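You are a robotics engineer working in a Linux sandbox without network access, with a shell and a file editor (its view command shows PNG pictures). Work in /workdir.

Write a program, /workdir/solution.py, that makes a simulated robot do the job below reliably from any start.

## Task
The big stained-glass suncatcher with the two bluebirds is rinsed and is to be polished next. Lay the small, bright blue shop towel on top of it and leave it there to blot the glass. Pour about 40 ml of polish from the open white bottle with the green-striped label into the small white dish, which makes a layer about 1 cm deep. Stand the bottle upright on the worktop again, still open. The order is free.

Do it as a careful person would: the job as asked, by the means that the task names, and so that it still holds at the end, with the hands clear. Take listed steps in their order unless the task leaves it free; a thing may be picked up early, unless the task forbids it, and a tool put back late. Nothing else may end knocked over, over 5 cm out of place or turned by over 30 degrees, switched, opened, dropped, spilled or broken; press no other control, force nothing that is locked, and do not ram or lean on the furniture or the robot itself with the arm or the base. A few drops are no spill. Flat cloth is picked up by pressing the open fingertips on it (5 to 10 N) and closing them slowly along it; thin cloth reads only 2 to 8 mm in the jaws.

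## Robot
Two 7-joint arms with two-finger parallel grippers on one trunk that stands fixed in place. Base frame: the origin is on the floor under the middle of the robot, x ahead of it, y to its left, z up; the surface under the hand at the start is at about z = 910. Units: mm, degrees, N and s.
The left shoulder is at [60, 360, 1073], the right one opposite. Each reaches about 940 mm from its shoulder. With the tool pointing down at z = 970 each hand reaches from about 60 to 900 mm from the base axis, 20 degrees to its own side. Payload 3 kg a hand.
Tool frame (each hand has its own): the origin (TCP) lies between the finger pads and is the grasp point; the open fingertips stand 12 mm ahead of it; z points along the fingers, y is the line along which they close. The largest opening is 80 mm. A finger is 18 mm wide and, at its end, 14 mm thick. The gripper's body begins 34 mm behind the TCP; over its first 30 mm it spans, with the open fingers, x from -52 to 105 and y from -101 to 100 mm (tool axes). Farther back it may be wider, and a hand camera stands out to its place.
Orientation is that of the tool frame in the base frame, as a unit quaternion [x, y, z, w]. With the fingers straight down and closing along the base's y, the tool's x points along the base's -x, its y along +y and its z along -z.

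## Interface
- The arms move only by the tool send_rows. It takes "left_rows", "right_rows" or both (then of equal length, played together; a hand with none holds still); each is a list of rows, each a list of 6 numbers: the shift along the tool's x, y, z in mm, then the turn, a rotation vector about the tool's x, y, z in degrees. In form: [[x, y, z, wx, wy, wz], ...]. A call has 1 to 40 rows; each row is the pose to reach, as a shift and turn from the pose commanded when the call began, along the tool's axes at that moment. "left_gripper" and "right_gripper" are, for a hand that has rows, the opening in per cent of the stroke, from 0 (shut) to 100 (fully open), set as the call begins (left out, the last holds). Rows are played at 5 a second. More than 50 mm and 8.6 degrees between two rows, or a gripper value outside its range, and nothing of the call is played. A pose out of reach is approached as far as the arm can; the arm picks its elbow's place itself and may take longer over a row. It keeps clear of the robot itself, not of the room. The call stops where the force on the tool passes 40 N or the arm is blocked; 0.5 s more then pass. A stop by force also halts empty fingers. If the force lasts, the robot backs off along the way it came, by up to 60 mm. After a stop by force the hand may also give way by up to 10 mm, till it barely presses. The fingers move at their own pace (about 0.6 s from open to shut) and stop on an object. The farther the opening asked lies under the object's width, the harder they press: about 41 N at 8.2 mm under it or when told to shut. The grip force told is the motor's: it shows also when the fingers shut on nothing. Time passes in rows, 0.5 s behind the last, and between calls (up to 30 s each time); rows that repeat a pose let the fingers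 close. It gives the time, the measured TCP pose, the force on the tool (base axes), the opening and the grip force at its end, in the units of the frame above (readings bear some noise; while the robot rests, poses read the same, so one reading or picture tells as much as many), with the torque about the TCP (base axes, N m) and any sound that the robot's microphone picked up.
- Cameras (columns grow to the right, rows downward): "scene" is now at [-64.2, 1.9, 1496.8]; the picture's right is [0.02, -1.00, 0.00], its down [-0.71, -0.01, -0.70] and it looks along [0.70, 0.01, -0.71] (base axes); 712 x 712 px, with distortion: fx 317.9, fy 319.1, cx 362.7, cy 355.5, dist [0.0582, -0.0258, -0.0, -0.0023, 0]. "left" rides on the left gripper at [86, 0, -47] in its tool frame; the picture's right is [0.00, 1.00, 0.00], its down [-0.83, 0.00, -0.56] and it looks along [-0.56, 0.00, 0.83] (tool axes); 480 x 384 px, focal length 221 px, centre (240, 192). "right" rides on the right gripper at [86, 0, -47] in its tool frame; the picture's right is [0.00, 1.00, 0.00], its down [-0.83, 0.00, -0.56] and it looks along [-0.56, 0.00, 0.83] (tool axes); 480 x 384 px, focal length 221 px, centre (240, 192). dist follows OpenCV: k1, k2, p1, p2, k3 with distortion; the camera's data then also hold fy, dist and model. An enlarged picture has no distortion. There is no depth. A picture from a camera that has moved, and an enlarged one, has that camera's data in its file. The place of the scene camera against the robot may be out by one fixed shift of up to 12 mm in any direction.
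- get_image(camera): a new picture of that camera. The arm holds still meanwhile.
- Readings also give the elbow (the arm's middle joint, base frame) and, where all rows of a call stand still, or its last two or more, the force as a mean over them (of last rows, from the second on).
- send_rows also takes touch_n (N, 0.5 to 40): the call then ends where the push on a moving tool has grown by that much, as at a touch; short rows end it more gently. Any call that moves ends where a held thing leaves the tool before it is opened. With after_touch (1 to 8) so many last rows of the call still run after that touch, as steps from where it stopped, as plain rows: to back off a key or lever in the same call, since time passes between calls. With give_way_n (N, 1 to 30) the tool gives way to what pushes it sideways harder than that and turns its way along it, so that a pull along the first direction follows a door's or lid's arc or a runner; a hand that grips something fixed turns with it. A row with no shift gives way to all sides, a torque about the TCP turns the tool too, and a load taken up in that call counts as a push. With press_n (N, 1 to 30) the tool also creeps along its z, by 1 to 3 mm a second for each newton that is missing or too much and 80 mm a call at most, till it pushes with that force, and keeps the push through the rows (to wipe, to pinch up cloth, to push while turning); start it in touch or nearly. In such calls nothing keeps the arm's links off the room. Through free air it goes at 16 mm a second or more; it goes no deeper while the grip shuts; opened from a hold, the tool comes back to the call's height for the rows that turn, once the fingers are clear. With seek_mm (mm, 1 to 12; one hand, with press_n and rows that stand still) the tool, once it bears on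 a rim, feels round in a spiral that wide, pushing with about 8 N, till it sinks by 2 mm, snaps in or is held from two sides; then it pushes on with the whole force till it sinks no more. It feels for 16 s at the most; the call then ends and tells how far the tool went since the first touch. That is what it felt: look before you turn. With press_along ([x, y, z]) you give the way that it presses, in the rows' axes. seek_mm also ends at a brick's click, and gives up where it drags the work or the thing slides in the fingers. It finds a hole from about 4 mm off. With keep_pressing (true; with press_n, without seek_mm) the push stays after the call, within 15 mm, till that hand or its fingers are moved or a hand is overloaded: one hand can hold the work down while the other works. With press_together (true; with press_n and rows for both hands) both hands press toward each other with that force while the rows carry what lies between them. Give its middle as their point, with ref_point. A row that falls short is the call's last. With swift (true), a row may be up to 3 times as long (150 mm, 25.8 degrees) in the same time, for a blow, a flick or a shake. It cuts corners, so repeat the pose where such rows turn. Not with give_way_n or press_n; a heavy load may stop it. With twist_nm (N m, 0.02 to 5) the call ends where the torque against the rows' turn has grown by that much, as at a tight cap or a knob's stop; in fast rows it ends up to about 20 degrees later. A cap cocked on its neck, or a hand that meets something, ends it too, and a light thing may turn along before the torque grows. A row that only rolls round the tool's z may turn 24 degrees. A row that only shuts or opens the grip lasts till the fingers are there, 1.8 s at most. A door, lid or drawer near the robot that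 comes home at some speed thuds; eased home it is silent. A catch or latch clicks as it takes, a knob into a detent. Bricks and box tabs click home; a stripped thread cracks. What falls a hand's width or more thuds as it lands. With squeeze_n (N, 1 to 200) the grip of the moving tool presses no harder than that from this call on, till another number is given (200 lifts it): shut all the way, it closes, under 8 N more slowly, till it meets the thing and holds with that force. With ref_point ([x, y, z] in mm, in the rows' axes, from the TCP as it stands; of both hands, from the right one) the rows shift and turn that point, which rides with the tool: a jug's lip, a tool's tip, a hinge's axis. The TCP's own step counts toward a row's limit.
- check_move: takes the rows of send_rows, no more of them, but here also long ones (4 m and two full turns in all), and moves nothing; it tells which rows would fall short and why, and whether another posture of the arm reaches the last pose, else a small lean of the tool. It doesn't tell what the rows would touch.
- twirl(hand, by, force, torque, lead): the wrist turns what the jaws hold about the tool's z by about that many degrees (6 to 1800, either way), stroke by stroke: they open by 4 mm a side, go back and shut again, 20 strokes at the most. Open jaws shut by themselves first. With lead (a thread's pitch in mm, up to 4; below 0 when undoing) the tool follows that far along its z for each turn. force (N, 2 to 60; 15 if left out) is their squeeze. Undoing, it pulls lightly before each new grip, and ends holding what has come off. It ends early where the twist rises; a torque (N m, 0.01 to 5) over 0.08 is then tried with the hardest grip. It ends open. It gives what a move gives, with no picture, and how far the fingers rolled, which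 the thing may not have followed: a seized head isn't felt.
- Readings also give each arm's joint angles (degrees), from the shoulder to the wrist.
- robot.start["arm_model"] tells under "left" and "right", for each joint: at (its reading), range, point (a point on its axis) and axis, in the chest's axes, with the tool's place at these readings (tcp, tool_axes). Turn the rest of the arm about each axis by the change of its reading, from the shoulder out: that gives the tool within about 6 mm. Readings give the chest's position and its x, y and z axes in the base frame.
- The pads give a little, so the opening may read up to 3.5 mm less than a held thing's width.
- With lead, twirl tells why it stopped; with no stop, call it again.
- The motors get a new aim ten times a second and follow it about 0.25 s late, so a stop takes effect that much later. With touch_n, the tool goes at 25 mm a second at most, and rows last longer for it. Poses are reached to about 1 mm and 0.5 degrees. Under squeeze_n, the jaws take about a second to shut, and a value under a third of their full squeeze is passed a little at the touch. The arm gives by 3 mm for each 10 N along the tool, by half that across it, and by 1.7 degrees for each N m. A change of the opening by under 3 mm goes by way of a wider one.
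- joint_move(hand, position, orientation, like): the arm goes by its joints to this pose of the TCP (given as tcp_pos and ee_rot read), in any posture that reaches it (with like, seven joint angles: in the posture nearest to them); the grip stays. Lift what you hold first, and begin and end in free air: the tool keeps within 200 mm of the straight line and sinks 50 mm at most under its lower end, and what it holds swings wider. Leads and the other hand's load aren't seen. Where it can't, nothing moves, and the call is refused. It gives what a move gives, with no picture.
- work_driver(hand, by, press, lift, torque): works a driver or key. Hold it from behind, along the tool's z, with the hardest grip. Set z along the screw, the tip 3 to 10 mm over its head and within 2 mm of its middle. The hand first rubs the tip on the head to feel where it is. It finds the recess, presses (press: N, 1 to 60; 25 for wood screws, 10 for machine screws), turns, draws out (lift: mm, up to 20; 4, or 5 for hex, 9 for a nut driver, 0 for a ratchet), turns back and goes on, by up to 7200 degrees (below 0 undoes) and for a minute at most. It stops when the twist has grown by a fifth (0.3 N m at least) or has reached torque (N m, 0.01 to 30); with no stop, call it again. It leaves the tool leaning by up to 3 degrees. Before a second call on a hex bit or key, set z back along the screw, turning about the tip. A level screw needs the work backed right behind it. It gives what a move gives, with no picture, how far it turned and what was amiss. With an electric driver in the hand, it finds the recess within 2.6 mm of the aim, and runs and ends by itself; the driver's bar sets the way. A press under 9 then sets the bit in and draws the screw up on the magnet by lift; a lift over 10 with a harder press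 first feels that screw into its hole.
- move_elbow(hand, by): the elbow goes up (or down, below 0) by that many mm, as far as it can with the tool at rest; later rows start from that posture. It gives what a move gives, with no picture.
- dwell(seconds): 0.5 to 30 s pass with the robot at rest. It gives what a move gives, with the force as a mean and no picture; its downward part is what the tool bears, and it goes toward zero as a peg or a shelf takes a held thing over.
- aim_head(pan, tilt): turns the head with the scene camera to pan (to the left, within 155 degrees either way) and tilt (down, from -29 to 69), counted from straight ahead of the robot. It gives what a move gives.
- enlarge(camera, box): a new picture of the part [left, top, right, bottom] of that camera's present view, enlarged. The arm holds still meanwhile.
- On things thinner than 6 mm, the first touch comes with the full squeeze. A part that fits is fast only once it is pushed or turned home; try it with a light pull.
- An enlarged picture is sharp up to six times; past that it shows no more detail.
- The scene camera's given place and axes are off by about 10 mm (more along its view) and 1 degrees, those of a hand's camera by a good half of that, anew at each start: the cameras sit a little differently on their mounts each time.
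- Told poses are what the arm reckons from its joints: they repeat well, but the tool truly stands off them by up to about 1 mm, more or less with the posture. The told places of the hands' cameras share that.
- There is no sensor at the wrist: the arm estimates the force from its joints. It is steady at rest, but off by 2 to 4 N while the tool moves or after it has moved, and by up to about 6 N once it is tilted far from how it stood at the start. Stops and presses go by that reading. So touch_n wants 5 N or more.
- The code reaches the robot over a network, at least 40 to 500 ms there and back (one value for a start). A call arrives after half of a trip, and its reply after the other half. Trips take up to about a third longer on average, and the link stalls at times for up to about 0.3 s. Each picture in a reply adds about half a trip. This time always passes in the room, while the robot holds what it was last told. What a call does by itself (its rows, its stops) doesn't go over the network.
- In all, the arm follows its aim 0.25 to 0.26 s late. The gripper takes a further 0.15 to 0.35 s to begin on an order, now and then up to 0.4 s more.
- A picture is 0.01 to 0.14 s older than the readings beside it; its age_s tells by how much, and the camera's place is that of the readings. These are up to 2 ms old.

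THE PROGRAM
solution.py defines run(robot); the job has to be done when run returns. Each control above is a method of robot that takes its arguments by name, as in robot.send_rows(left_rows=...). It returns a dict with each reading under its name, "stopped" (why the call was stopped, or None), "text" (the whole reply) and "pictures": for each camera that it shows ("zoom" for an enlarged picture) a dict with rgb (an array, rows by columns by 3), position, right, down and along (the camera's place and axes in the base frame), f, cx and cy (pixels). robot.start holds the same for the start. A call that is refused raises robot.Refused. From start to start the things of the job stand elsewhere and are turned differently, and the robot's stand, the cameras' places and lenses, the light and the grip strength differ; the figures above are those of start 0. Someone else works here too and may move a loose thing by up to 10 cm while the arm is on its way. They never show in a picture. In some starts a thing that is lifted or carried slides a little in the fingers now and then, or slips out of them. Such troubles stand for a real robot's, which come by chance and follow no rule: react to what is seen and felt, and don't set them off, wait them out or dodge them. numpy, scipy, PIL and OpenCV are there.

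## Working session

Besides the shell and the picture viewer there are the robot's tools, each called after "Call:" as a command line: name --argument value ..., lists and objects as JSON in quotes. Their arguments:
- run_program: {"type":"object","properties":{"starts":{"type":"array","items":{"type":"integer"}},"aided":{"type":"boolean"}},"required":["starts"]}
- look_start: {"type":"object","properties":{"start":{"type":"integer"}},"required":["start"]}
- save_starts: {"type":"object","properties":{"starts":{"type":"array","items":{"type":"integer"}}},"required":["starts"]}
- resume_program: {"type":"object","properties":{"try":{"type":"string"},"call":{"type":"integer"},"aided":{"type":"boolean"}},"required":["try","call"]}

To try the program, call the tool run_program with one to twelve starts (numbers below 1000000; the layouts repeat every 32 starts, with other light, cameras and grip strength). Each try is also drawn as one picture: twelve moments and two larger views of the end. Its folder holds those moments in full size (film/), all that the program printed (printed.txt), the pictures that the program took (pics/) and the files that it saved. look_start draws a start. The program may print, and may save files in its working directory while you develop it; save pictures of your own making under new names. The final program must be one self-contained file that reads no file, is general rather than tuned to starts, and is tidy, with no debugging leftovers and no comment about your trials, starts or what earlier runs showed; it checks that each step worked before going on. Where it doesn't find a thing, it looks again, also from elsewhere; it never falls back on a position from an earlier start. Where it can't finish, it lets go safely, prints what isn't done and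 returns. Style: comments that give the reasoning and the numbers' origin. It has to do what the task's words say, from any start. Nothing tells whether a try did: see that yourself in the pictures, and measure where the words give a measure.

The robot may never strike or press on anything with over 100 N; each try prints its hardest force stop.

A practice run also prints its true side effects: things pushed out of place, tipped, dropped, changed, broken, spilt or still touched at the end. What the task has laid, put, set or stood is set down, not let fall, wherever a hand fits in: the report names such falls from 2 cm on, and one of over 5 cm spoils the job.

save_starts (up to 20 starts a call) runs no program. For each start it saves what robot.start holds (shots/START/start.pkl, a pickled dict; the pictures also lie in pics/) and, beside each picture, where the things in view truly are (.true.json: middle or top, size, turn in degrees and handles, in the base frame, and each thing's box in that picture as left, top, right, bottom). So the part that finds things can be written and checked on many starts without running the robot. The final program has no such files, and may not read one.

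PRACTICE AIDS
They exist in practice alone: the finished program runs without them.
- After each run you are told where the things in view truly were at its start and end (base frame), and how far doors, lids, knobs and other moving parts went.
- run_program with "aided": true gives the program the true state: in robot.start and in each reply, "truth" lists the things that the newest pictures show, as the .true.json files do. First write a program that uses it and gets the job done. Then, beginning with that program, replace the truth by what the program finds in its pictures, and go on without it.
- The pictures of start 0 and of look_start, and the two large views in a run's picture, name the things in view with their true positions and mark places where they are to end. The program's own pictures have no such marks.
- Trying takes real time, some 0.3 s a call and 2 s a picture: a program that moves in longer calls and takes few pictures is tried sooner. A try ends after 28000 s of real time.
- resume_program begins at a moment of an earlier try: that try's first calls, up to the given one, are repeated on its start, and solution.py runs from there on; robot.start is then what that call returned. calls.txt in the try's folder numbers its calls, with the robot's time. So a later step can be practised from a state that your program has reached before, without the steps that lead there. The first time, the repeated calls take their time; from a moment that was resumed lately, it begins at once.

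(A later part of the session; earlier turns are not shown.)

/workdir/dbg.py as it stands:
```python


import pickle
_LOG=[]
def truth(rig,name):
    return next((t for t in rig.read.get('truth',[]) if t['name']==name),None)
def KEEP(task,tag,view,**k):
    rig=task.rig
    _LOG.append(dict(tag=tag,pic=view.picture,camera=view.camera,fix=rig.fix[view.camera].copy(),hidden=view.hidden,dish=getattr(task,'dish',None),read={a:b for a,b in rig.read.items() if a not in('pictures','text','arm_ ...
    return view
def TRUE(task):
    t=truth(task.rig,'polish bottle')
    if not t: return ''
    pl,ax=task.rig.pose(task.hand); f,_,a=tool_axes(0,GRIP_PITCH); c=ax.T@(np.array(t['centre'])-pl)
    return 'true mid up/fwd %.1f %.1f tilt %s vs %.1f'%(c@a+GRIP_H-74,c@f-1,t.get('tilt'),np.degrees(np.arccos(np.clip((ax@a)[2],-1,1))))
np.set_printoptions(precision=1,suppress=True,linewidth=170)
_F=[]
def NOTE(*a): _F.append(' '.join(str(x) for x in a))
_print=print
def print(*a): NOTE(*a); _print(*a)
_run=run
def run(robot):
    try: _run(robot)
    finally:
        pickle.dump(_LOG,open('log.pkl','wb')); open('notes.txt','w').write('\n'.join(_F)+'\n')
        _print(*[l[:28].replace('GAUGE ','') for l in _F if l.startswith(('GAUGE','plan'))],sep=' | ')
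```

Call:
run_program --starts '[51,53,56,60,61,77]'

```text
start 51: the program ran to its end; ended at 462 s after 265 calls; force stops 0; side effects: none; picture: runs/024_start51/film.png
truly, at the start (base frame, mm): shop towel middle [861.0, -14.0, 919.0], its own corners [[791.0, 64.0, 916.0], [796.0, -98.0, 922.0], [934.0, -76.0, 937.0], [931.0, 60.0, 925.0]], 82% lying open; bluebird suncatcher middle [663.0, -232.0, 923.0], turned -88.0 degrees; polish bottle middle [444.0, 75.0, 984.0], turned 169.0 degrees; polish dish middle [414.0, 422.0, 933.0], turned -14.0 degrees; granite worktop top [580.0, 573.0, 910.0], turned -90.0 degrees; stained paper towel middle [640.0, 332.0, 911.0], its own corners [[504.0, 450.0, 910.0], [498.0, 222.0, 910.0], [776.0, 214.0, 911.0], [782.0, 442.0, 910.0]], 100% lying open; fresh paper towel middle [827.0, -150.0, 1393.0], its own corners [[809.0, -37.0, 1289.0], [808.0, -263.0, 1289.0], [895.0, -263.0, 1446.0], [895.0, -37.0, 1446.0]], 42% lying open; polish bottle cap middle [350.0, 0.0, 918.0], turned -90.0 degrees; heart suncatcher middle [543.0, 520.0, 912.0], turned -82.0 degrees; stained paper towel middle [635.0, 95.0, 911.0], its own corners [[493.0, 205.0, 910.0], [499.0, -22.0, 911.0], [777.0, -15.0, 912.0], [771.0, 212.0, 911.0]], 100% lying open
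truly, at the end (base frame, mm): shop towel middle [653.0, -230.0, 934.0], its own corners [[569.0, -177.0, 946.0], [593.0, -302.0, 934.0], [732.0, -294.0, 927.0], [705.0, -147.0, 945.0]], 76% lying open; bluebird suncatcher middle [663.0, -232.0, 923.0], turned -88.0 degrees; polish bottle middle [444.0, 75.0, 984.0], turned 165.0 degrees; polish dish middle [414.0, 422.0, 933.0], turned -14.0 degrees; granite worktop top [580.0, 573.0, 910.0], turned -90.0 degrees; mixer tap spout middle [702.0, -425.0, 1188.0], turned to 0.0 degrees (shut 0.0, open 60.0); bottle cap middle [486.0, -758.0, 939.0], turned -152.0 degrees
truly, parts that move: mixer tap spout turns from 0 (shut) to 60 (open) degrees: 0 at the start, 0 to 0 on the way, 0 at the end; towel unit drawer slides from 0 (shut) to 475 (open) mm: 0 at the start, 0 to 0 on the way, 0 at the end; tap lever turns from 0 (shut) to 40 (open) degrees: 0 at the start, 0 to 0 on the way, 0 at the end; supply unit drawer slides from 0 (shut) to 475 (open) mm: 0 at the start, 0 to 0 on the way, 0 at the end
The bottle slid in the fingers; gripping it anew.
Done: pouring the polish and standing the bottle up again
Done: laying the towel on the suncatcher
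The dish holds about 40 ml.
plan 0.74 left -120.0 -120.0 | 0.0 | at 82.0 True | 0.0 | at 82.0 True | 0.0 | at 86.5 True | 16.8 | at 89.8 True | 40.0

start 53: the program ran to its end; ended at 308 s after 235 calls; force stops 0; side effects: none; picture: runs/024_start53/film.png
truly, at the start (base frame, mm): shop towel middle [911.0, -14.0, 919.0], its own corners [[841.0, 64.0, 916.0], [846.0, -98.0, 922.0], [984.0, -76.0, 937.0], [981.0, 60.0, 925.0]], 82% lying open; bluebird suncatcher middle [713.0, -232.0, 923.0], turned -88.0 degrees; polish bottle middle [486.0, -10.0, 984.0], turned 54.0 degrees; polish dish middle [461.0, 360.0, 933.0], turned 136.0 degrees; granite worktop top [629.0, 573.0, 910.0], turned -90.0 degrees; stained paper towel middle [690.0, 332.0, 911.0], its own corners [[554.0, 450.0, 910.0], [548.0, 222.0, 910.0], [826.0, 214.0, 911.0], [832.0, 442.0, 910.0]], 100% lying open; stained paper towel middle [685.0, 95.0, 911.0], its own corners [[543.0, 205.0, 910.0], [549.0, -22.0, 911.0], [827.0, -15.0, 912.0], [821.0, 212.0, 911.0]], 100% lying open; polish bottle cap middle [400.0, 0.0, 918.0], turned -90.0 degrees; heart suncatcher middle [593.0, 520.0, 912.0], turned -82.0 degrees; mixer tap spout middle [752.0, -425.0, 1188.0], turned to 0.0 degrees (shut 0.0, open 60.0); patina bottle cap middle [935.0, 298.0, 1053.0], turned -100.0 degrees; fresh paper towel middle [877.0, -150.0, 1393.0], its own corners [[859.0, -37.0, 1289.0], [858.0, -263.0, 1289.0], [945.0, -263.0, 1446.0], [945.0, -37.0, 1446.0]], 42% lying open; star suncatcher middle [747.0, 523.0, 912.0], turned -76.0 degrees
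truly, at the end (base frame, mm): shop towel middle [707.0, -226.0, 933.0], its own corners [[629.0, -163.0, 949.0], [643.0, -298.0, 932.0], [783.0, -290.0, 921.0], [769.0, -150.0, 945.0]], 77% lying open; bluebird suncatcher middle [713.0, -232.0, 923.0], turned -88.0 degrees; polish bottle middle [486.0, -11.0, 984.0], turned 54.0 degrees; polish dish middle [461.0, 360.0, 933.0], turned 136.0 degrees; granite worktop top [629.0, 573.0, 910.0], turned -90.0 degrees; bottle cap middle [536.0, -758.0, 939.0], turned -152.0 degrees; mixer tap spout middle [752.0, -425.0, 1188.0], turned to 0.0 degrees (shut 0.0, open 60.0)
truly, parts that move: mixer tap spout turns from 0 (shut) to 60 (open) degrees: 0 at the start, 0 to 0 on the way, 0 at the end; towel unit drawer slides from 0 (shut) to 475 (open) mm: 0 at the start, 0 to 0 on the way, 0 at the end; tap lever turns from 0 (shut) to 40 (open) degrees: 0 at the start, 0 to 0 on the way, 0 at the end; supply unit drawer slides from 0 (shut) to 475 (open) mm: 0 at the start, 0 to 0 on the way, 0 at the end
Done: pouring the polish and standing the bottle up again
Done: laying the towel on the suncatcher
The dish holds about 36 ml.
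plan 1.0 left -120.0 -120.0  | 0.0 | at 82.0 True | 0.0 | at 86.5 True | 14.8 | at 90.1 True | 36.4

start 56: the program ran to its end; ended at 331 s after 222 calls; force stops 0; side effects: none; picture: runs/024_start56/film.png
truly, at the start (base frame, mm): shop towel middle [911.0, -64.0, 919.0], its own corners [[841.0, 14.0, 916.0], [846.0, -148.0, 922.0], [984.0, -127.0, 937.0], [981.0, 10.0, 925.0]], 82% lying open; bluebird suncatcher middle [713.0, -282.0, 923.0], turned -88.0 degrees; polish bottle middle [498.0, 129.0, 984.0], turned -107.0 degrees; polish dish middle [414.0, 428.0, 933.0], turned 8.0 degrees; granite worktop top [630.0, 522.0, 910.0], turned -90.0 degrees; fresh paper towel middle [877.0, -200.0, 1393.0], its own corners [[858.0, -87.0, 1289.0], [858.0, -313.0, 1289.0], [945.0, -313.0, 1446.0], [945.0, -87.0, 1446.0]], 42% lying open; mixer tap spout middle [752.0, -475.0, 1188.0], turned to 0.0 degrees (shut 0.0, open 60.0); polish bottle cap middle [400.0, -50.0, 918.0], turned -90.0 degrees; stained paper towel middle [685.0, 45.0, 911.0], its own corners [[543.0, 155.0, 910.0], [549.0, -72.0, 911.0], [827.0, -65.0, 912.0], [821.0, 162.0, 911.0]], 100% lying open; stained paper towel middle [690.0, 282.0, 911.0], its own corners [[554.0, 399.0, 910.0], [548.0, 172.0, 910.0], [826.0, 164.0, 911.0], [832.0, 392.0, 910.0]], 100% lying open; heart suncatcher middle [593.0, 470.0, 912.0], turned -82.0 degrees
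truly, at the end (base frame, mm): shop towel middle [708.0, -281.0, 934.0], its own corners [[628.0, -220.0, 946.0], [645.0, -351.0, 934.0], [784.0, -347.0, 926.0], [767.0, -203.0, 945.0]], 75% lying open; bluebird suncatcher middle [713.0, -282.0, 923.0], turned -88.0 degrees; polish bottle middle [497.0, 129.0, 984.0], turned -107.0 degrees; polish dish middle [414.0, 428.0, 933.0], turned 8.0 degrees; granite worktop top [630.0, 522.0, 910.0], turned -90.0 degrees; mixer tap spout middle [752.0, -475.0, 1188.0], turned to 0.0 degrees (shut 0.0, open 60.0)
truly, parts that move: mixer tap spout turns from 0 (shut) to 60 (open) degrees: 0 at the start, 0 to 0 on the way, 0 at the end; towel unit drawer slides from 0 (shut) to 475 (open) mm: 0 at the start, 0 to 0 on the way, 0 at the end; tap lever turns from 0 (shut) to 40 (open) degrees: 0 at the start, 0 to 0 on the way, 0 at the end; supply unit drawer slides from 0 (shut) to 475 (open) mm: 0 at the start, 0 to 0 on the way, 0 at the end; top tool unit drawer slides from 0 (shut) to 475 (open) mm: 0 at the start, 0 to 0 on the way, 0 at the end
Done: pouring the polish and standing the bottle up again
Done: laying the towel on the suncatcher
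The dish holds about 47 ml.
plan 0.75 left -120.0 -120.0 | 0.0 | at 82.0 True | 0.0 | at 86.5 True | 13.2 | at 90.3 True | 46.8

start 60: the program ran to its end; ended at 410 s after 282 calls; force stops 0; side effects: none; picture: runs/024_start60/film.png
truly, at the start (base frame, mm): shop towel middle [861.0, -64.0, 919.0], its own corners [[791.0, 14.0, 916.0], [796.0, -148.0, 922.0], [934.0, -126.0, 937.0], [931.0, 10.0, 925.0]], 82% lying open; bluebird suncatcher middle [663.0, -282.0, 923.0], turned -88.0 degrees; polish bottle middle [298.0, 82.0, 984.0], turned 95.0 degrees; polish dish middle [427.0, 380.0, 933.0], turned -106.0 degrees; granite worktop top [580.0, 523.0, 910.0], turned -90.0 degrees; fresh paper towel middle [827.0, -200.0, 1393.0], its own corners [[809.0, -87.0, 1289.0], [808.0, -313.0, 1289.0], [895.0, -313.0, 1446.0], [895.0, -87.0, 1446.0]], 42% lying open; stained paper towel middle [640.0, 282.0, 911.0], its own corners [[504.0, 400.0, 910.0], [498.0, 172.0, 910.0], [776.0, 164.0, 911.0], [782.0, 392.0, 910.0]], 100% lying open; heart suncatcher middle [543.0, 470.0, 912.0], turned -82.0 degrees; patina bottle cap middle [885.0, 268.0, 1053.0], turned -100.0 degrees; stained paper towel middle [635.0, 45.0, 911.0], its own corners [[493.0, 155.0, 910.0], [499.0, -72.0, 911.0], [777.0, -65.0, 912.0], [771.0, 162.0, 911.0]], 100% lying open; star suncatcher middle [697.0, 473.0, 912.0], turned -76.0 degrees; mixer tap spout middle [702.0, -475.0, 1188.0], turned to 0.0 degrees (shut 0.0, open 60.0); polish bottle cap middle [350.0, -50.0, 918.0], turned -90.0 degrees; diamond suncatcher middle [923.0, 230.0, 1434.0], turned -90.0 degrees; leaf suncatcher middle [569.0, 585.0, 912.0], turned -96.0 degrees; patina bottle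 middle [885.0, 268.0, 984.0], turned -100.0 degrees
truly, at the end (base frame, mm): shop towel middle [659.0, -283.0, 933.0], its own corners [[581.0, -219.0, 943.0], [593.0, -351.0, 929.0], [733.0, -353.0, 926.0], [721.0, -206.0, 944.0]], 78% lying open; bluebird suncatcher middle [663.0, -282.0, 923.0], turned -88.0 degrees; polish bottle middle [298.0, 81.0, 984.0], turned 91.0 degrees; polish dish middle [427.0, 380.0, 933.0], turned -106.0 degrees; granite worktop top [580.0, 523.0, 910.0], turned -90.0 degrees; mixer tap spout middle [702.0, -475.0, 1188.0], turned to 0.0 degrees (shut 0.0, open 60.0); bottle cap middle [486.0, -808.0, 939.0], turned -152.0 degrees
truly, parts that move: mixer tap spout turns from 0 (shut) to 60 (open) degrees: 0 at the start, 0 to 0 on the way, 0 at the end; towel unit drawer slides from 0 (shut) to 475 (open) mm: 0 at the start, 0 to 0 on the way, 0 at the end; tap lever turns from 0 (shut) to 40 (open) degrees: 0 at the start, 0 to 0 on the way, 0 at the end; supply unit drawer slides from 0 (shut) to 475 (open) mm: 0 at the start, 0 to 0 on the way, 0 at the end; light box power button slides from 0 (shut) to 2 (open) mm: -0 at the start, -0 to -0 on the way, -0 at the end
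Done: pouring the polish and standing the bottle up again
Done: laying the towel on the suncatcher
The dish holds about 41 ml.
plan 0.79 left -135.0 -135.0 | 0.0 | at 82.0 True | 0.0 | at 82.0 True | 0.0 | at 86.5 True | 10.4 | at 90.7 True | 35.6 | at 91.4 True | 41.2

start 61: the program ran to its end; ended at 332 s after 217 calls; force stops 0; side effects: none; picture: runs/024_start61/film.png
truly, at the start (base frame, mm): shop towel middle [911.0, -64.0, 919.0], its own corners [[841.0, 14.0, 916.0], [846.0, -148.0, 922.0], [984.0, -126.0, 937.0], [981.0, 10.0, 925.0]], 82% lying open; bluebird suncatcher middle [713.0, -282.0, 923.0], turned -88.0 degrees; polish bottle middle [407.0, 154.0, 984.0], turned -7.0 degrees; polish dish middle [355.0, 38.0, 933.0], turned -76.0 degrees; granite worktop top [629.0, 523.0, 910.0], turned -90.0 degrees; mixer tap spout middle [752.0, -475.0, 1188.0], turned to 0.0 degrees (shut 0.0, open 60.0); patina bottle cap middle [897.0, 200.0, 1053.0], turned -100.0 degrees; fresh paper towel middle [877.0, -200.0, 1393.0], its own corners [[859.0, -87.0, 1289.0], [858.0, -313.0, 1289.0], [945.0, -313.0, 1446.0], [945.0, -87.0, 1446.0]], 42% lying open; stained paper towel middle [685.0, 45.0, 911.0], its own corners [[543.0, 155.0, 910.0], [549.0, -72.0, 911.0], [827.0, -65.0, 912.0], [821.0, 162.0, 911.0]], 100% lying open; stained paper towel middle [690.0, 282.0, 911.0], its own corners [[554.0, 400.0, 910.0], [548.0, 172.0, 910.0], [826.0, 164.0, 911.0], [832.0, 392.0, 910.0]], 100% lying open; patina bottle middle [897.0, 200.0, 984.0], turned -100.0 degrees; polish bottle cap middle [400.0, -50.0, 918.0], turned -90.0 degrees
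truly, at the end (base frame, mm): shop towel middle [708.0, -277.0, 933.0], its own corners [[626.0, -216.0, 944.0], [647.0, -351.0, 934.0], [786.0, -342.0, 927.0], [764.0, -197.0, 945.0]], 77% lying open; bluebird suncatcher middle [713.0, -282.0, 923.0], turned -88.0 degrees; polish bottle middle [408.0, 153.0, 984.0], turned -7.0 degrees; polish dish middle [355.0, 38.0, 933.0], turned -76.0 degrees; granite worktop top [629.0, 523.0, 910.0], turned -90.0 degrees; mixer tap spout middle [752.0, -475.0, 1188.0], turned to 0.0 degrees (shut 0.0, open 60.0)
truly, parts that move: mixer tap spout turns from 0 (shut) to 60 (open) degrees: 0 at the start, 0 to 0 on the way, 0 at the end; towel unit drawer slides from 0 (shut) to 475 (open) mm: 0 at the start, 0 to 0 on the way, 0 at the end; tap lever turns from 0 (shut) to 40 (open) degrees: 0 at the start, 0 to 0 on the way, 0 at the end; supply unit drawer slides from 0 (shut) to 475 (open) mm: 0 at the start, 0 to 0 on the way, 0 at the end
The bottle slid in the fingers; gripping it anew.
The bottle slid in the fingers; gripping it anew.
Done: pouring the polish and standing the bottle up again
Done: laying the towel on the suncatcher
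The dish holds about 44 ml.
plan 1.11 left -132.0 -150.0 | 0.0 | at 82.0 True | 0.0 | at 86.5 True | 17.2 | at 89.8 True | 43.6

start 77: the program ran to its end; ended at 421 s after 310 calls; force stops 0; side effects: none; picture: runs/024_start77/film.png
truly, at the start (base frame, mm): shop towel middle [911.0, -14.0, 919.0], its own corners [[841.0, 64.0, 916.0], [846.0, -98.0, 922.0], [984.0, -76.0, 937.0], [981.0, 60.0, 925.0]], 82% lying open; bluebird suncatcher middle [713.0, -232.0, 923.0], turned -88.0 degrees; polish bottle middle [477.0, 48.0, 984.0], turned 171.0 degrees; polish dish middle [408.0, 424.0, 933.0], turned -74.0 degrees; granite worktop top [629.0, 573.0, 910.0], turned -90.0 degrees; polish bottle cap middle [400.0, 0.0, 918.0], turned -90.0 degrees; fresh paper towel middle [877.0, -150.0, 1393.0], its own corners [[859.0, -37.0, 1289.0], [858.0, -263.0, 1289.0], [945.0, -263.0, 1446.0], [945.0, -37.0, 1446.0]], 42% lying open; stained paper towel middle [690.0, 332.0, 911.0], its own corners [[554.0, 450.0, 910.0], [548.0, 222.0, 910.0], [826.0, 214.0, 911.0], [832.0, 442.0, 910.0]], 100% lying open; stained paper towel middle [685.0, 95.0, 911.0], its own corners [[543.0, 205.0, 910.0], [549.0, -22.0, 911.0], [827.0, -15.0, 912.0], [821.0, 212.0, 911.0]], 100% lying open; heart suncatcher middle [593.0, 520.0, 912.0], turned -82.0 degrees; mixer tap spout middle [752.0, -425.0, 1188.0], turned to 0.0 degrees (shut 0.0, open 60.0); star suncatcher middle [747.0, 523.0, 912.0], turned -76.0 degrees; patina bottle cap middle [935.0, 312.0, 1053.0], turned -100.0 degrees; diamond suncatcher middle [973.0, 280.0, 1434.0], turned -90.0 degrees; leaf suncatcher middle [619.0, 635.0, 912.0], turned -96.0 degrees
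truly, at the end (base frame, mm): shop towel middle [705.0, -225.0, 933.0], its own corners [[624.0, -163.0, 938.0], [643.0, -298.0, 935.0], [782.0, -292.0, 927.0], [762.0, -146.0, 944.0]], 78% lying open; bluebird suncatcher middle [713.0, -232.0, 923.0], turned -88.0 degrees; polish bottle middle [477.0, 48.0, 984.0], turned 165.0 degrees; polish dish middle [408.0, 424.0, 933.0], turned -74.0 degrees; granite worktop top [629.0, 573.0, 910.0], turned -90.0 degrees; bottle cap middle [536.0, -758.0, 939.0], turned -152.0 degrees; mixer tap spout middle [752.0, -425.0, 1188.0], turned to 0.0 degrees (shut 0.0, open 60.0)
truly, parts that move: mixer tap spout turns from 0 (shut) to 60 (open) degrees: 0 at the start, 0 to 0 on the way, 0 at the end; towel unit drawer slides from 0 (shut) to 475 (open) mm: 0 at the start, 0 to 0 on the way, 0 at the end; tap lever turns from 0 (shut) to 40 (open) degrees: 0 at the start, 0 to 0 on the way, 0 at the end; supply unit drawer slides from 0 (shut) to 475 (open) mm: 0 at the start, 0 to 0 on the way, 0 at the end
The bottle slid in the fingers; gripping it anew.
Done: pouring the polish and standing the bottle up again
Done: laying the towel on the suncatcher
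The dish holds about 40 ml.
plan 0.71 left -120.0 -120.0 | 0.0 | at 82.0 True | 0.0 | at 82.0 True | 0.0 | at 82.0 True | 0.0 | at 86.5 True | 16.4 | at 89.9 True | 40.4
```

```bash
cd /workdir && ls && wc -l src/*.py dbg.py && cat src/10_base.py src/20_arm.py
```

```text
dbg.py
exp1.py
exp10.py
exp2.py
exp3.py
exp4.py
exp5.py
exp6.py
exp7.py
exp8.py
exp9.py
lib0.py
mont.py
off.py
pics
plan0.py
runs
shots
solution.py
src
src_old1
src_old2
start0
t1.py
t10.py
t11.py
t12.py
t13.py
t14.py
t15.py
t16.py
t17.py
t18.py
t19.py
t2.py
t20.py
t21.py
t22.py
t23.py
t24.py
t25.py
t26.py
t27.py
t28.py
t29.py
t3.py
t30.py
t31.py
t32.py
t33.py
t34.py
t4.py
t5.py
t6.py
t7.py
t8.py
t9.py
tab.py
v
  194 src/10_base.py
  160 src/20_arm.py
  191 src/30_see.py
  125 src/40_plan.py
   70 src/60_job.py
  121 src/70_towel.py
  322 src/80_pour.py
   30 src/90_run.py
   26 dbg.py
 1239 total
import cv2
import numpy as np
from scipy.ndimage import gaussian_filter1d
from scipy.optimize import least_squares, minimize
from scipy.spatial.transform import Rotation

# Units are mm, degrees and N; places are in the base frame unless said otherwise.
TOP = 910.0                      # the worktop, from the job's description
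UP = np.array([0.0, 0.0, 1.0])
HANDS = ("left", "right")


class Trouble(Exception):
    """A step did not work; the text says which."""


# ---------------------------------------------------------------- geometry

def unit(v):
    return v / np.linalg.norm(v, axis=-1, keepdims=True)


def at_height(xy, z):
    xy = np.asarray(xy, float)[..., :2]
    return np.concatenate([xy, np.broadcast_to(z, xy.shape[:-1])[..., None]], -1)


def heading(azimuth):
    a = np.radians(azimuth)
    return np.stack([np.cos(a), np.sin(a), 0 * a], -1)


def azimuth_of(v):
    return np.degrees(np.arctan2(v[..., 1], v[..., 0]))


def wrap(angle):
    return (angle + 180) % 360 - 180


def tool_axes(azimuth, pitch):
    """Tool axes (columns): fingers point along the azimuth, pitch degrees below level, and
    close level. The camera rides above them and looks 34 degrees more steeply."""
    azimuth, pitch = np.broadcast_arrays(azimuth, pitch)
    p = np.radians(pitch)[..., None]
    x = heading(azimuth) * np.sin(p) + UP * np.cos(p)
    z = heading(azimuth) * np.cos(p) - UP * np.sin(p)
    return np.stack([x, np.cross(z, x), z], -1)


def turn(rotvec):
    return Rotation.from_rotvec(rotvec, degrees=True).as_matrix()


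def turn_between(a, b):
    """Rotation vector from axes a to axes b, in a's axes."""
    return Rotation.from_matrix(a.T @ b).as_rotvec(degrees=True)


def straight(start, end, mm, deg):
    """Poses (place, axes) on the straight way from start to end, in steps of at most mm and deg."""
    w = turn_between(start[1], end[1])
    n = int(np.ceil(max(np.linalg.norm(end[0] - start[0]) / mm, np.linalg.norm(w) / deg, 1)))
    return [(start[0] + (end[0] - start[0]) * k / n, start[1] @ turn(w * k / n))
            for k in range(1, n + 1)]


def circle(radius, n=48):
    return radius * heading(np.arange(n) * 360 / n)


# ---------------------------------------------------------------- cameras

class View:
    """A picture with its camera. fix is the mount's error: shift and turn in camera axes."""

    def __init__(self, picture, camera, fix=np.zeros(6)):
        self.picture, self.camera = picture, camera
        self.rgb = picture["rgb"].astype(np.float32)
        told = np.column_stack([picture[k] for k in ("right", "down", "along")])
        self.told = np.array(picture["position"], float), Rotation.from_matrix(told).as_matrix()
        self.matrix = np.array([[picture["f"], 0, picture["cx"]],
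                                [0, picture.get("fy", picture["f"]), picture["cy"]], [0, 0, 1]])
        self.dist = np.array(picture.get("dist", np.zeros(5)), float)
        self.hidden = None
        self.mount(fix)

    def mount(self, fix):
        place, axes = self.told
        self.place, self.axes = place + axes @ fix[:3], axes @ turn(fix[3:])
        return self

    def hide(self, points):
        """Blank (as NaN) the outline of a thing in the foreground, given by points on it."""
        self.hidden = points
        if points is not None:
            outline = cv2.convexHull(np.round(self.project(points)).astype(np.int32))
            self.rgb[cv2.fillConvexPoly(np.zeros(self.rgb.shape[:2], np.uint8), outline, 1) > 0] = np.nan
        return self

    def depth(self, points):
        return (points - self.place) @ self.axes[:, 2]

    def project(self, points):
        """Pixels of points; those behind or far beside the camera land outside the picture."""
        d = (points - self.place) @ self.axes
        xy = d[..., :2] / np.maximum(d[..., 2:], 1e-3)
        x, y = np.moveaxis(np.clip(xy, -20, 20), -1, 0)
        if self.dist.any():
            k1, k2, p1, p2, k3 = self.dist
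            r2 = np.minimum(x * x + y * y, 2.5)      # the lens model holds only inside the picture
            g = 1 + r2 * (k1 + r2 * (k2 + r2 * k3))
            x, y = (x * g + 2 * p1 * x * y + p2 * (r2 + 2 * x * x),
                    y * g + 2 * p2 * x * y + p1 * (r2 + 2 * y * y))
        return np.stack([x, y], -1) * self.matrix.diagonal()[:2] + self.matrix[:2, 2]

    def on_plane(self, pixels, z):
        """Where the rays of these pixels meet the level plane at z."""
        xy = cv2.undistortPoints(np.array(pixels, float).reshape(-1, 1, 2), self.matrix, self.dist)
        rays = np.c_[xy[:, 0], np.ones(len(xy))] @ self.axes.T
        points = self.place + rays * (z - self.place[2]) / rays[:, 2:]
        return points.reshape(np.shape(pixels)[:-1] + (3,))

    def shows(self, points, border=0):
        uv = self.project(points)
        return ((uv >= border) & (uv <= np.array(self.rgb.shape[1::-1]) - 1 - border)).all(-1)

    def sample(self, image, points):
        """Values of an image of this view at a 2D array of points; NaN outside the picture."""
        uv = self.project(points).astype(np.float32)
        return cv2.remap(image, uv, None, cv2.INTER_LINEAR, borderValue=(np.nan,) * 3)


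def level_grid(middle, half, step, z):
    """Square of points on a level plane: rows run along x, columns along y."""
    steps = np.arange(-half, half + step / 2, step)
    return at_height(np.stack(np.meshgrid(steps, steps, indexing="ij"), -1) + middle[:2], z)


def match_worktop(a, b, middle):
    """Pixel pairs of two views that show the same speckles of the granite near middle."""
    grid = level_grid(middle, 240, 1.0, TOP)
    maps = []
    for view in (a, b):
        grey = view.sample(np.log(view.rgb.mean(2) + 10), grid)
        seen = np.isfinite(grey)
        grey = np.where(seen, grey, 0).astype(np.float32)
        # Speckles are 2 to 8 mm wide; the band pass drops grain, shading and glare.
        maps.append((cv2.GaussianBlur(grey, None, 1.2) - cv2.GaussianBlur(grey, None, 5), seen))
    (first, seen_a), (second, seen_b) = maps
    half, reach = 20, 45             # reach covers the stated mount errors at this distance
    pairs = []
    for i in range(half + reach, len(grid) - half - reach, 30):
        for j in range(half + reach, len(grid) - half - reach, 30):
            patch = np.s_[i - half:i + half + 1, j - half:j + half + 1]
            if not (seen_a[patch].all() and seen_b[patch].all()):
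                continue
            area = second[i - half - reach:i + half + reach + 1, j - half - reach:j + half + reach + 1]
            fit = cv2.matchTemplate(area, first[patch], cv2.TM_CCOEFF_NORMED)
            r, c = np.unravel_index(fit.argmax(), fit.shape)
            if fit[r, c] > 0.6 and 0 < min(r, c) and max(r, c) < 2 * reach:
                shift = [r + peak_offset(fit[r - 1:r + 2, c]), c + peak_offset(fit[r, c - 1:c + 2])]
                pairs.append([grid[i, j], grid[i, j] + np.r_[np.array(shift) - reach, 0]])
    pairs = np.array(pairs).reshape(-1, 2, 3)
    return a.project(pairs[:, 0]), b.project(pairs[:, 1])


def peak_offset(three):
    """Place of a parabola's peak through three values, from the middle one."""
    return 0.5 * (three[0] - three[2]) / min(three[0] - 2 * three[1] + three[2], -1e-9)


def fit_mounts(hand_views, scene_view, middle):
    """Mount errors (hand camera, scene camera) that make all views agree on the granite."""
    views = hand_views + [scene_view]
    links = [(a, b, *match_worktop(a, b, middle)) for k, a in enumerate(views) for b in views[k + 1:]]
    links = [link for link in links if len(link[2]) >= 6]
    if sum(b is not scene_view for _, b, _, _ in links) < 3:
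        raise Trouble("the hand camera's views of the worktop do not match")
    spread = np.repeat([5, 0.6, 12, 1.0], 3)         # the stated sizes of the mount errors

    def misfit(fix):
        for view in views:
            view.mount(fix[6:] if view is scene_view else fix[:6])
        gaps = [(b.project(a.on_plane(pa, TOP)) - pb).ravel() for a, b, pa, pb in links]
        return np.concatenate(gaps + [0.3 * fix / spread])

    # Matches are good to about 0.3 pixels; the robust losses drop the false ones.
    fix = least_squares(misfit, np.zeros(12), loss="soft_l1", f_scale=0.3, x_scale=spread).x
    fix = least_squares(misfit, fix, loss="cauchy", f_scale=0.3, x_scale=spread).x
    if np.median(np.abs(misfit(fix))) > 1.0:
        raise Trouble("the cameras do not agree on the worktop")
    return fix[:6], fix[6:]


# ---------------------------------------------------------------- the arms

class Arm:
    """Kinematics of one arm, for many postures at once (q has one posture per row)."""

    def __init__(self, start, hand):
        model, chest = start["arm_model"][hand], np.array(start["chest position"])
        self.side = 1 if hand == "left" else -1
        self.zero = np.array(model["at"])
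        self.low, self.high = np.array(model["range"]).T
        self.points, self.axes = np.array(model["point"]) + chest, unit(np.array(model["axis"]))
        self.tcp = np.array(model["tcp"]) + chest
        self.tool = Rotation.from_matrix(np.array(model["tool_axes"]).T).as_matrix()
        self.cross = np.array([np.cross(np.eye(3), a) for a in self.axes])
        self.shoulder = self.points[0]

    def forward(self, q):
        """TCP, tool axes, and each joint's point and axis."""
        rot, shift = np.tile(np.eye(3), (len(q), 1, 1)), np.zeros((len(q), 3))
        points, axes = np.empty((2, len(q), 7, 3))
        angles = np.radians(q - self.zero)[:, :, None, None]
        for i, k in enumerate(self.cross):
            points[:, i], axes[:, i] = rot @ self.points[i] + shift, rot @ self.axes[i]
            rot = rot @ (np.eye(3) + np.sin(angles[:, i]) * k + (1 - np.cos(angles[:, i])) * (k @ k))
            shift = points[:, i] - rot @ self.points[i]
        return rot @ self.tcp + shift, rot @ self.tool, points, axes

    def follow(self, q, place, tool, rounds=4):
        """Postures that reach a pose with the least joint motion from q, which is how the arm
        follows rows, and whether they reach it (to 1.5 mm and 0.3 degrees)."""
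        for _ in range(rounds):
            tcp, now, points, axes = self.forward(q)
            error = np.c_[(place - tcp) / 300, Rotation.from_matrix(tool @ now.swapaxes(1, 2)).as_rotvec()]
            jt = np.concatenate([np.cross(axes, tcp[:, None] - points) / 300, axes], 2)
            step = (jt @ np.linalg.solve(jt.swapaxes(1, 2) @ jt + 1e-3 * np.eye(6), error[..., None]))[..., 0]
            step *= np.minimum(1, 0.35 / (np.abs(step).max(1, keepdims=True) + 1e-9))
            q = np.clip(q + np.degrees(step), self.low, self.high)
        return q, np.abs(error).max(1) < 5e-3

    def seed(self, place, azimuth, swivel):
        """Rough elbow-up postures for a tool that points down at place, camera toward azimuth."""
        reach = azimuth_of(place - self.shoulder)
        roll = (self.side * (azimuth + 180 - reach) - self.low[6]) % 360 + self.low[6]
        q = np.broadcast_arrays(-self.side * reach - swivel, 0, swivel, 120, 0, 60, roll)
        return np.clip(np.column_stack([np.atleast_1d(j) for j in q]), self.low, self.high)

    def posture(self, place, azimuth, pitch):
        """Pose and plain elbow-up posture for a tool that points more or less down."""
        axes = tool_axes(azimuth, pitch)
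        return place, axes, self.follow(self.seed(place, azimuth, 0), place, axes, 30)[0]

    def joint_room(self, q):
        return np.minimum(q - self.low, self.high - q).min(1)

    # Balls round the shoulder and column (4), upper arm and elbow (3), forearm and wrist (5) and
    # hand (3). Joint housings bulge by about 130 mm along their axes.
    RADII = np.array([65, 65, 75, 80, 70, 65, 65, 80, 60, 60, 55, 60, 45, 45, 25.0])

    def balls(self, q):
        tcp, tool, points, axes = self.forward(q)
        shoulder, elbow, wrist = points[:, 1], points[:, 3], points[:, 4]
        x, y, z = np.moveaxis(tool, -1, 0)
        return np.stack([
            shoulder + 65 * axes[:, 1], shoulder - 65 * axes[:, 1], shoulder - 120 * UP, shoulder - 240 * UP,
            (shoulder + points[:, 2]) / 2, elbow + 55 * axes[:, 3], elbow - 55 * axes[:, 3],
            (elbow + wrist) / 2, wrist + 70 * axes[:, 5], wrist - 70 * axes[:, 5], tcp - 237 * z, tcp - 147 * z,
            tcp - 67 * z + 65 * y, tcp - 67 * z - 65 * y, tcp - 47 * z + 86 * x], 1)


def gap_between(balls, radii, others, other_radii):
    """Smallest gap, per posture, between two sets of balls."""
    apart = np.linalg.norm(balls[:, :, None] - others[:, None], axis=-1)
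    return (apart - radii[:, None] - other_radii).min((1, 2))


class Rig:
    """The robot, with poses in the base frame and pictures as corrected Views."""

    def __init__(self, robot):
        self.robot, self.read = robot, dict(robot.start)
        self.arms = {hand: Arm(robot.start, hand) for hand in HANDS}
        self.fix = {camera: np.zeros(6) for camera in HANDS + ("scene",)}

    def call(self, name, **arguments):
        try:
            reply = getattr(self.robot, name)(**arguments)
        except self.robot.Refused as why:
            raise Trouble(f"{name} was refused ({why})") from why
        self.read.update(reply)
        return reply

    def pose(self, hand):
        return (np.array(self.read[hand + "_tcp_pos"]),
                Rotation.from_quat(self.read[hand + "_ee_rot"]).as_matrix())

    def joints(self, hand):
        return np.array([self.read[hand + "_joint angles"]])

    def opening(self, hand):
        return self.read[hand + "_opening"]

    def rows(self, hand, poses):
        place, axes = self.pose(hand)
        return [np.r_[axes.T @ (p - place), turn_between(axes, a)].tolist() for p, a in poses]

    def reachable(self, hand, poses):
        reply = self.call("check_move", **{hand + "_rows": self.rows(hand, poses)})
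        return "fall short" not in reply["text"]

    def move(self, hand, *poses, mm=40, deg=7, grip=None, touch=None):
        """Go through the poses in straight lines, at mm and deg per row. With touch (N) the move
        may end early, and tells whether it did; any other stop is a Trouble."""
        way = [self.pose(hand)]
        for pose in poses:
            way += straight(way[-1], pose, mm, deg)
        extra = {} if grip is None else {hand + "_gripper": grip}
        if touch:
            extra["touch_n"] = touch
        for k in range(1, len(way), 40):
            stopped = self.call("send_rows", **{hand + "_rows": self.rows(hand, way[k:k + 40])}, **extra)["stopped"]
            if stopped and touch:
                return True
            if stopped:
                raise Trouble(f"the {hand} arm was stopped ({stopped})")
        place, axes = self.pose(hand)
        if np.linalg.norm(place - way[-1][0]) > 8 or np.linalg.norm(turn_between(axes, way[-1][1])) > 3:
            raise Trouble(f"the {hand} hand did not reach its pose")
        return False

    def shift(self, hand, by, **how):
        place, axes = self.pose(hand)
        return self.move(hand, (place + by, axes), **how)

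    def swing(self, hand, place, axes, posture):
        """Go to a pose by the joints, in the posture given."""
        reply = self.call("joint_move", hand=hand, position=place.tolist(), like=np.ravel(posture).tolist(),
                          orientation=Rotation.from_matrix(axes).as_quat().tolist())
        if reply["stopped"] or np.linalg.norm(self.pose(hand)[0] - place) > 8:
            raise Trouble(f"the {hand} arm did not reach its posture ({reply['stopped']})")

    def grip(self, hand, percent):
        # 1.2 s of rows cover the gripper's delay and stroke.
        self.call("send_rows", **{hand + "_rows": [[0] * 6] * 6, hand + "_gripper": percent})

    def look(self, camera):
        return View(self.call("get_image", camera=camera)["pictures"][camera], camera, self.fix[camera])

    def close_up(self, view, points):
        """Enlarged picture round the points; the camera must not have moved since the view."""
        uv = view.project(points).reshape(-1, 2)
        size = np.array(view.rgb.shape[1::-1])
        low = np.clip(np.floor(uv.min(0)), 0, size - 40)
        high = np.clip(np.ceil(uv.max(0)), low + 40, size)
        picture = self.call("enlarge", camera=view.camera, box=[int(v) for v in (*low, *high)])["pictures"]["zoom"]
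        return View(picture, view.camera, self.fix[view.camera]).hide(view.hidden)


# Where a hand's camera sits and looks, in tool axes, from the robot's description.
CAMERA_AT, CAMERA_ALONG = np.array([86.0, 0.0, -47.0]), np.array([-0.562, 0.0, 0.827])
```

```bash
cd /workdir && cat src/30_see.py
```

```text
# ---------------------------------------------------------------- finding things

# The bottle and the dish, as measured in calibrated close-ups.
BOTTLE_R, BOTTLE_H, BODY_H = 26.0, 148.0, 100.0
NECK_R, MOUTH_R = 12.6, 11.2     # outside and inside
RING_R, RING_H = 15.5, 131.3     # the green ring under the neck
DISH_R, DISH_H = 45.0, 46.0
DISH_FLOOR, DISH_INNER_R, DISH_FLUTES = 6.0, 39.3, 36


def ramp(value, low, high):
    return np.clip((value - low) / (high - low), 0, 1).astype(np.float32)


def colour_maps(view):
    """Per pixel, from 0 to 1: label green, and anything but the brown granite (blue over red is
    about 0.35 on it and 0.9 on white). Ratios, and differences of the logarithm "light", do not
    depend on the exposure. "shade" is the light on pale things only, and so free of speckles."""
    r, g, b = np.moveaxis(cv2.GaussianBlur(view.rgb, None, 0.7) + 6, -1, 0)
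    green = ramp((g - r) / (g + r), 0.0, 0.25) * ramp(g / b, 0.85, 1.0)
    pale, light = ramp(b / r, 0.45, 0.75) * ramp(r + g + b, 70, 130), np.log(b)
    return {"green": green, "pale": pale, "light": light, "shade": np.where(pale > 0.5, light, np.float32("nan"))}


def arc(colour, radius, height, first, last, inward, upward=0.0):
    """An edge on a round thing, from angle first to last (0 faces the camera). The colour lies
    on its side toward (inward, upward) and not on the other."""
    return colour, np.array([(radius, height, a, -inward, upward) for a in np.linspace(first, last, 16)])


def flanks(colour, radius, low, high):
    return colour, np.array([(radius, z, a, -1, 0) for z in np.linspace(low, high, 8) for a in (-82, 82)])


RING_EDGES = [arc("green", RING_R, RING_H, -90, 90, 1), arc("green", NECK_R, RING_H + 1.5, -55, 55, -1)]
MOUTH_EDGES = RING_EDGES + [arc("light", MOUTH_R, BOTTLE_H, 60, 300, -1)]
HELD_EDGES = RING_EDGES + [arc("light", MOUTH_R, BOTTLE_H, 90, 270, -1), arc("light", MOUTH_R, BOTTLE_H, -90, 90, -1),
                           arc("light", NECK_R + 0.3, BOTTLE_H, 60, 300, 1)]
BODY_EDGES = [flanks("pale", BOTTLE_R, 5, 100), arc("pale", BOTTLE_R - 0.5, 2, -70, 70, 1),
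              arc("green", BOTTLE_R, 95, -65, 65, 0, -1), arc("green", BOTTLE_R, 81, -65, 65, 0, 1)]
BOTTLE_EDGES = MOUTH_EDGES + BODY_EDGES
# Glare can make the granite as white as the dish; the inner edge of its rim shows regardless.
RIM_EDGES = [arc("shade", 41.0, 44.5, first, first + 70, -1) for first in (50, 145, 240)]
DISH_EDGES = (RIM_EDGES + [arc("light", DISH_R, DISH_H - 1, first, first + 70, 1) for first in (70, 145, 220)]
              + [arc("pale", DISH_R, DISH_H - 1, 70, 290, 1), arc("pale", 41.5, 1, -70, 70, 1)])
BELOW_EDGES = [edge for first in (0, 180) for edge in (arc("pale", DISH_R, DISH_H - 1, first, first + 170, 1),
                                                       arc("shade", 41.0, 44.5, first, first + 170, -1))]


def edge_scores(view, maps, edges, feet, axis, reach):
    """How well a round thing standing on each of the feet explains the picture: the mean colour
    step over its edges, taken reach mm to either side. No point counts for more than 1, so a
    few strong edges cannot outvote the rest; points that are out of sight count as 0."""
    axis = np.broadcast_to(axis, feet.shape)[:, None]
    toward = view.place - feet[:, None]
    toward = unit(toward - axis * (toward * axis).sum(-1, keepdims=True))
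    across = np.cross(axis, toward)
    total = 0
    for colour, table in edges:
        radius, height, angle, outward, upward = table.T[:, :, None]
        out = toward * np.cos(np.radians(angle)) + across * np.sin(np.radians(angle))
        points, step = feet[:, None] + radius * out + height * axis, reach * (outward * out + upward * axis)
        contrast = view.sample(maps[colour], points + step) - view.sample(maps[colour], points - step)
        total = total + np.tanh(2 * np.nan_to_num(contrast)).mean(1)
    return total / len(edges)


def standing_places(view, edges, middle, half):
    """The likeliest places (best first, with their scores) of a round thing on the worktop."""
    maps = colour_maps(view)
    grid = level_grid(middle, half, 5.0, TOP)
    scores = np.array([edge_scores(view, maps, edges, row, UP, 5.0) for row in grid], np.float32)
    peaks = scores == cv2.dilate(scores, np.ones((13, 13), np.uint8))
    order = np.argsort(-scores[peaks])[:4]
    return list(zip(grid[peaks][order], scores[peaks][order]))


def settle(view, edges, place, half):
    """Place, within about half of the one given, where the edges fit best, and that fit."""
    maps = colour_maps(view)
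    pixel = view.depth(place + 60 * UP) / view.matrix[0, 0]
    fits = []
    for span, step, reach in ((half, 2.0, 3.0), (3.0, 0.5, 1.5), (1.0, 0.2, 0.5)):
        feet = level_grid(place, span, step, TOP).reshape(-1, 3)
        scores = edge_scores(view, maps, edges, feet, UP, max(reach, 1.2 * pixel))
        place = feet[scores.argmax()]
        fits.append(scores.max())
    return place, fits[1]


def neck_slide(view, place, axes):
    """How far the held bottle has slid (the arguments of Hold) when the tool has this pose, and
    how well that fits. It may also sit a little to one side, between the pads."""
    maps = colour_maps(view)

    def fit(hold, offsets, reach):
        feet = place + (hold.foot + offsets @ [hold.axis, hold.front, [0, 1, 0]]) @ axes.T
        return edge_scores(view, maps, HELD_EDGES, feet, axes @ hold.axis, reach)

    def refine(lean, offset):
        up, forward, side = turn([0, 0, lean]) @ offset          # from the leaning bottle's axes
        x = np.array([up, forward, lean, side])
        for reach in (1.0, 0.6, 0.3):
            simplex = x + np.eye(5, 4) * [reach, reach, 5 * reach, reach]
            best = minimize(lambda x: -fit(Hold(*x[:3]), np.array([[0, 0, x[3]]]), reach)[0], x,
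                            method="Nelder-Mead", options={"initial_simplex": simplex, "xatol": 0.02})
            x = best.x
        return x[:3], -best.fun

    offsets, leans = np.mgrid[-36:6:1.5, -18:18:1.0, -2:3:1.0].reshape(3, -1).T, np.arange(-15, 16, 3.0)
    scores = np.array([fit(Hold(lean=lean), offsets, 0.8) for lean in leans])
    # The mouth's inner and outer edges can be mixed up, so the three likeliest leans are refined.
    return max((refine(leans[k], offsets[scores[k].argmax()]) for k in np.argsort(-scores.max(1))[:3]),
               key=lambda result: result[1])


def polish_depth(view, dish):
    """Depth of the layer in the dish. The polish is lighter than the fluted wall and meets it in
    a zigzag: the height where the light both steps and waves with the flutes. Shadows and glints
    do only the one."""
    depths, angles = np.arange(-5, 26, 0.1), np.arange(-70, 70.1, 0.5)
    wall = dish + DISH_INNER_R * heading(azimuth_of(dish - view.place) + angles)
    strip = view.sample(colour_maps(view)["light"], wall + (DISH_FLOOR + depths[:, None, None]) * UP)
    seen = np.isfinite(strip).all(0)
    if seen.sum() < 80:                              # four flutes
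        raise Trouble("the dish's far wall is hidden")
    strip = strip[:, seen]
    step = -gaussian_filter1d(strip, 8, axis=0, order=1).mean(1)
    wave = (strip - gaussian_filter1d(strip, 10, axis=1)) @ np.exp(1j * DISH_FLUTES * np.radians(angles[seen]))
    NOTE("depth", seen.sum())
    return depths[np.argmax(step * np.abs(gaussian_filter1d(wave, 4)))]


def from_above(view, middle, half, z, step=2.0):
    """The view redrawn as a map of the level plane at z: its points, and red, green and blue."""
    grid = level_grid(middle, half, step, z)
    rgb = np.nan_to_num(view.sample(cv2.GaussianBlur(view.rgb, None, 0.6), grid))
    return grid, np.moveaxis(rgb + 4, -1, 0)


def blobs(mask, grid):
    """Points of each connected patch of the mask, largest first."""
    count, labels = cv2.connectedComponents(mask.astype(np.uint8), connectivity=4)
    return sorted((grid[labels == k] for k in range(1, count)), key=len, reverse=True)


class Towel:
    """Outline of the towel as seen from above."""

    def __init__(self, points, step):
        self.points, self.area = points, len(points) * step ** 2
        self.middle = points.mean(0)


def find_towel(view, middle, half, z):
    """The largest patch of bright sky blue, if it has a towel's size. The wings of the birds and
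    the towel's mirror image in the wall are under half as bright, the blue bowl has less green."""
    grid, (r, g, b) = from_above(view, middle, half, z)
    blue = (b > 1.6 * r) & (b > 1.1 * g) & (g > 0.42 * b) & (g > 1.25 * r)
    if blue.sum() < 500:
        return None
    mask = (blue & (b > 0.5 * np.percentile(b[blue], 90))).astype(np.uint8)
    mask = cv2.morphologyEx(mask, cv2.MORPH_CLOSE, np.ones((3, 3), np.uint8))
    found = blobs(cv2.morphologyEx(mask, cv2.MORPH_OPEN, np.ones((7, 7), np.uint8)), grid)
    towel = Towel(found[0], 2.0) if found else None
    return towel if towel and 6000 < towel.area < 45000 else None


def find_heart(view, middle, half, z, birds=2):
    """The red heart between the bluebirds' beaks, which is the suncatcher's middle: a small red
    patch with dark blue glass on opposite sides of it, or on one side if one bird may be hidden."""
    grid, (r, g, b) = from_above(view, middle, half, z)
    navy = grid[(b > 1.4 * r) & (b > 1.15 * g) & (b > 16)]
    best, best_score = None, 800.0
    for patch in blobs((r > 2.4 * g) & (r > 1.8 * b) & (b > 0.8 * g) & (r > 40), grid):
        if not 100 < 4 * len(patch) < 1200:          # it measures about 28 by 28 mm
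            continue
        offsets = navy - patch.mean(0)
        offsets = offsets[np.abs(np.linalg.norm(offsets, axis=1) - 135) < 65]
        areas = 4.0 * (offsets @ circle(1, 12).T > 70).sum(0)
        score = (np.minimum(areas, np.roll(areas, 6)) if birds == 2 else areas).max()
        if score > best_score:
            best, best_score = patch.mean(0), score
    return best


def outline(foot, radius, height):
    """Points round an upright cylinder, for framing a close-up."""
    return np.concatenate([foot + circle(radius, 12), foot + circle(radius, 12) + height * UP])
```

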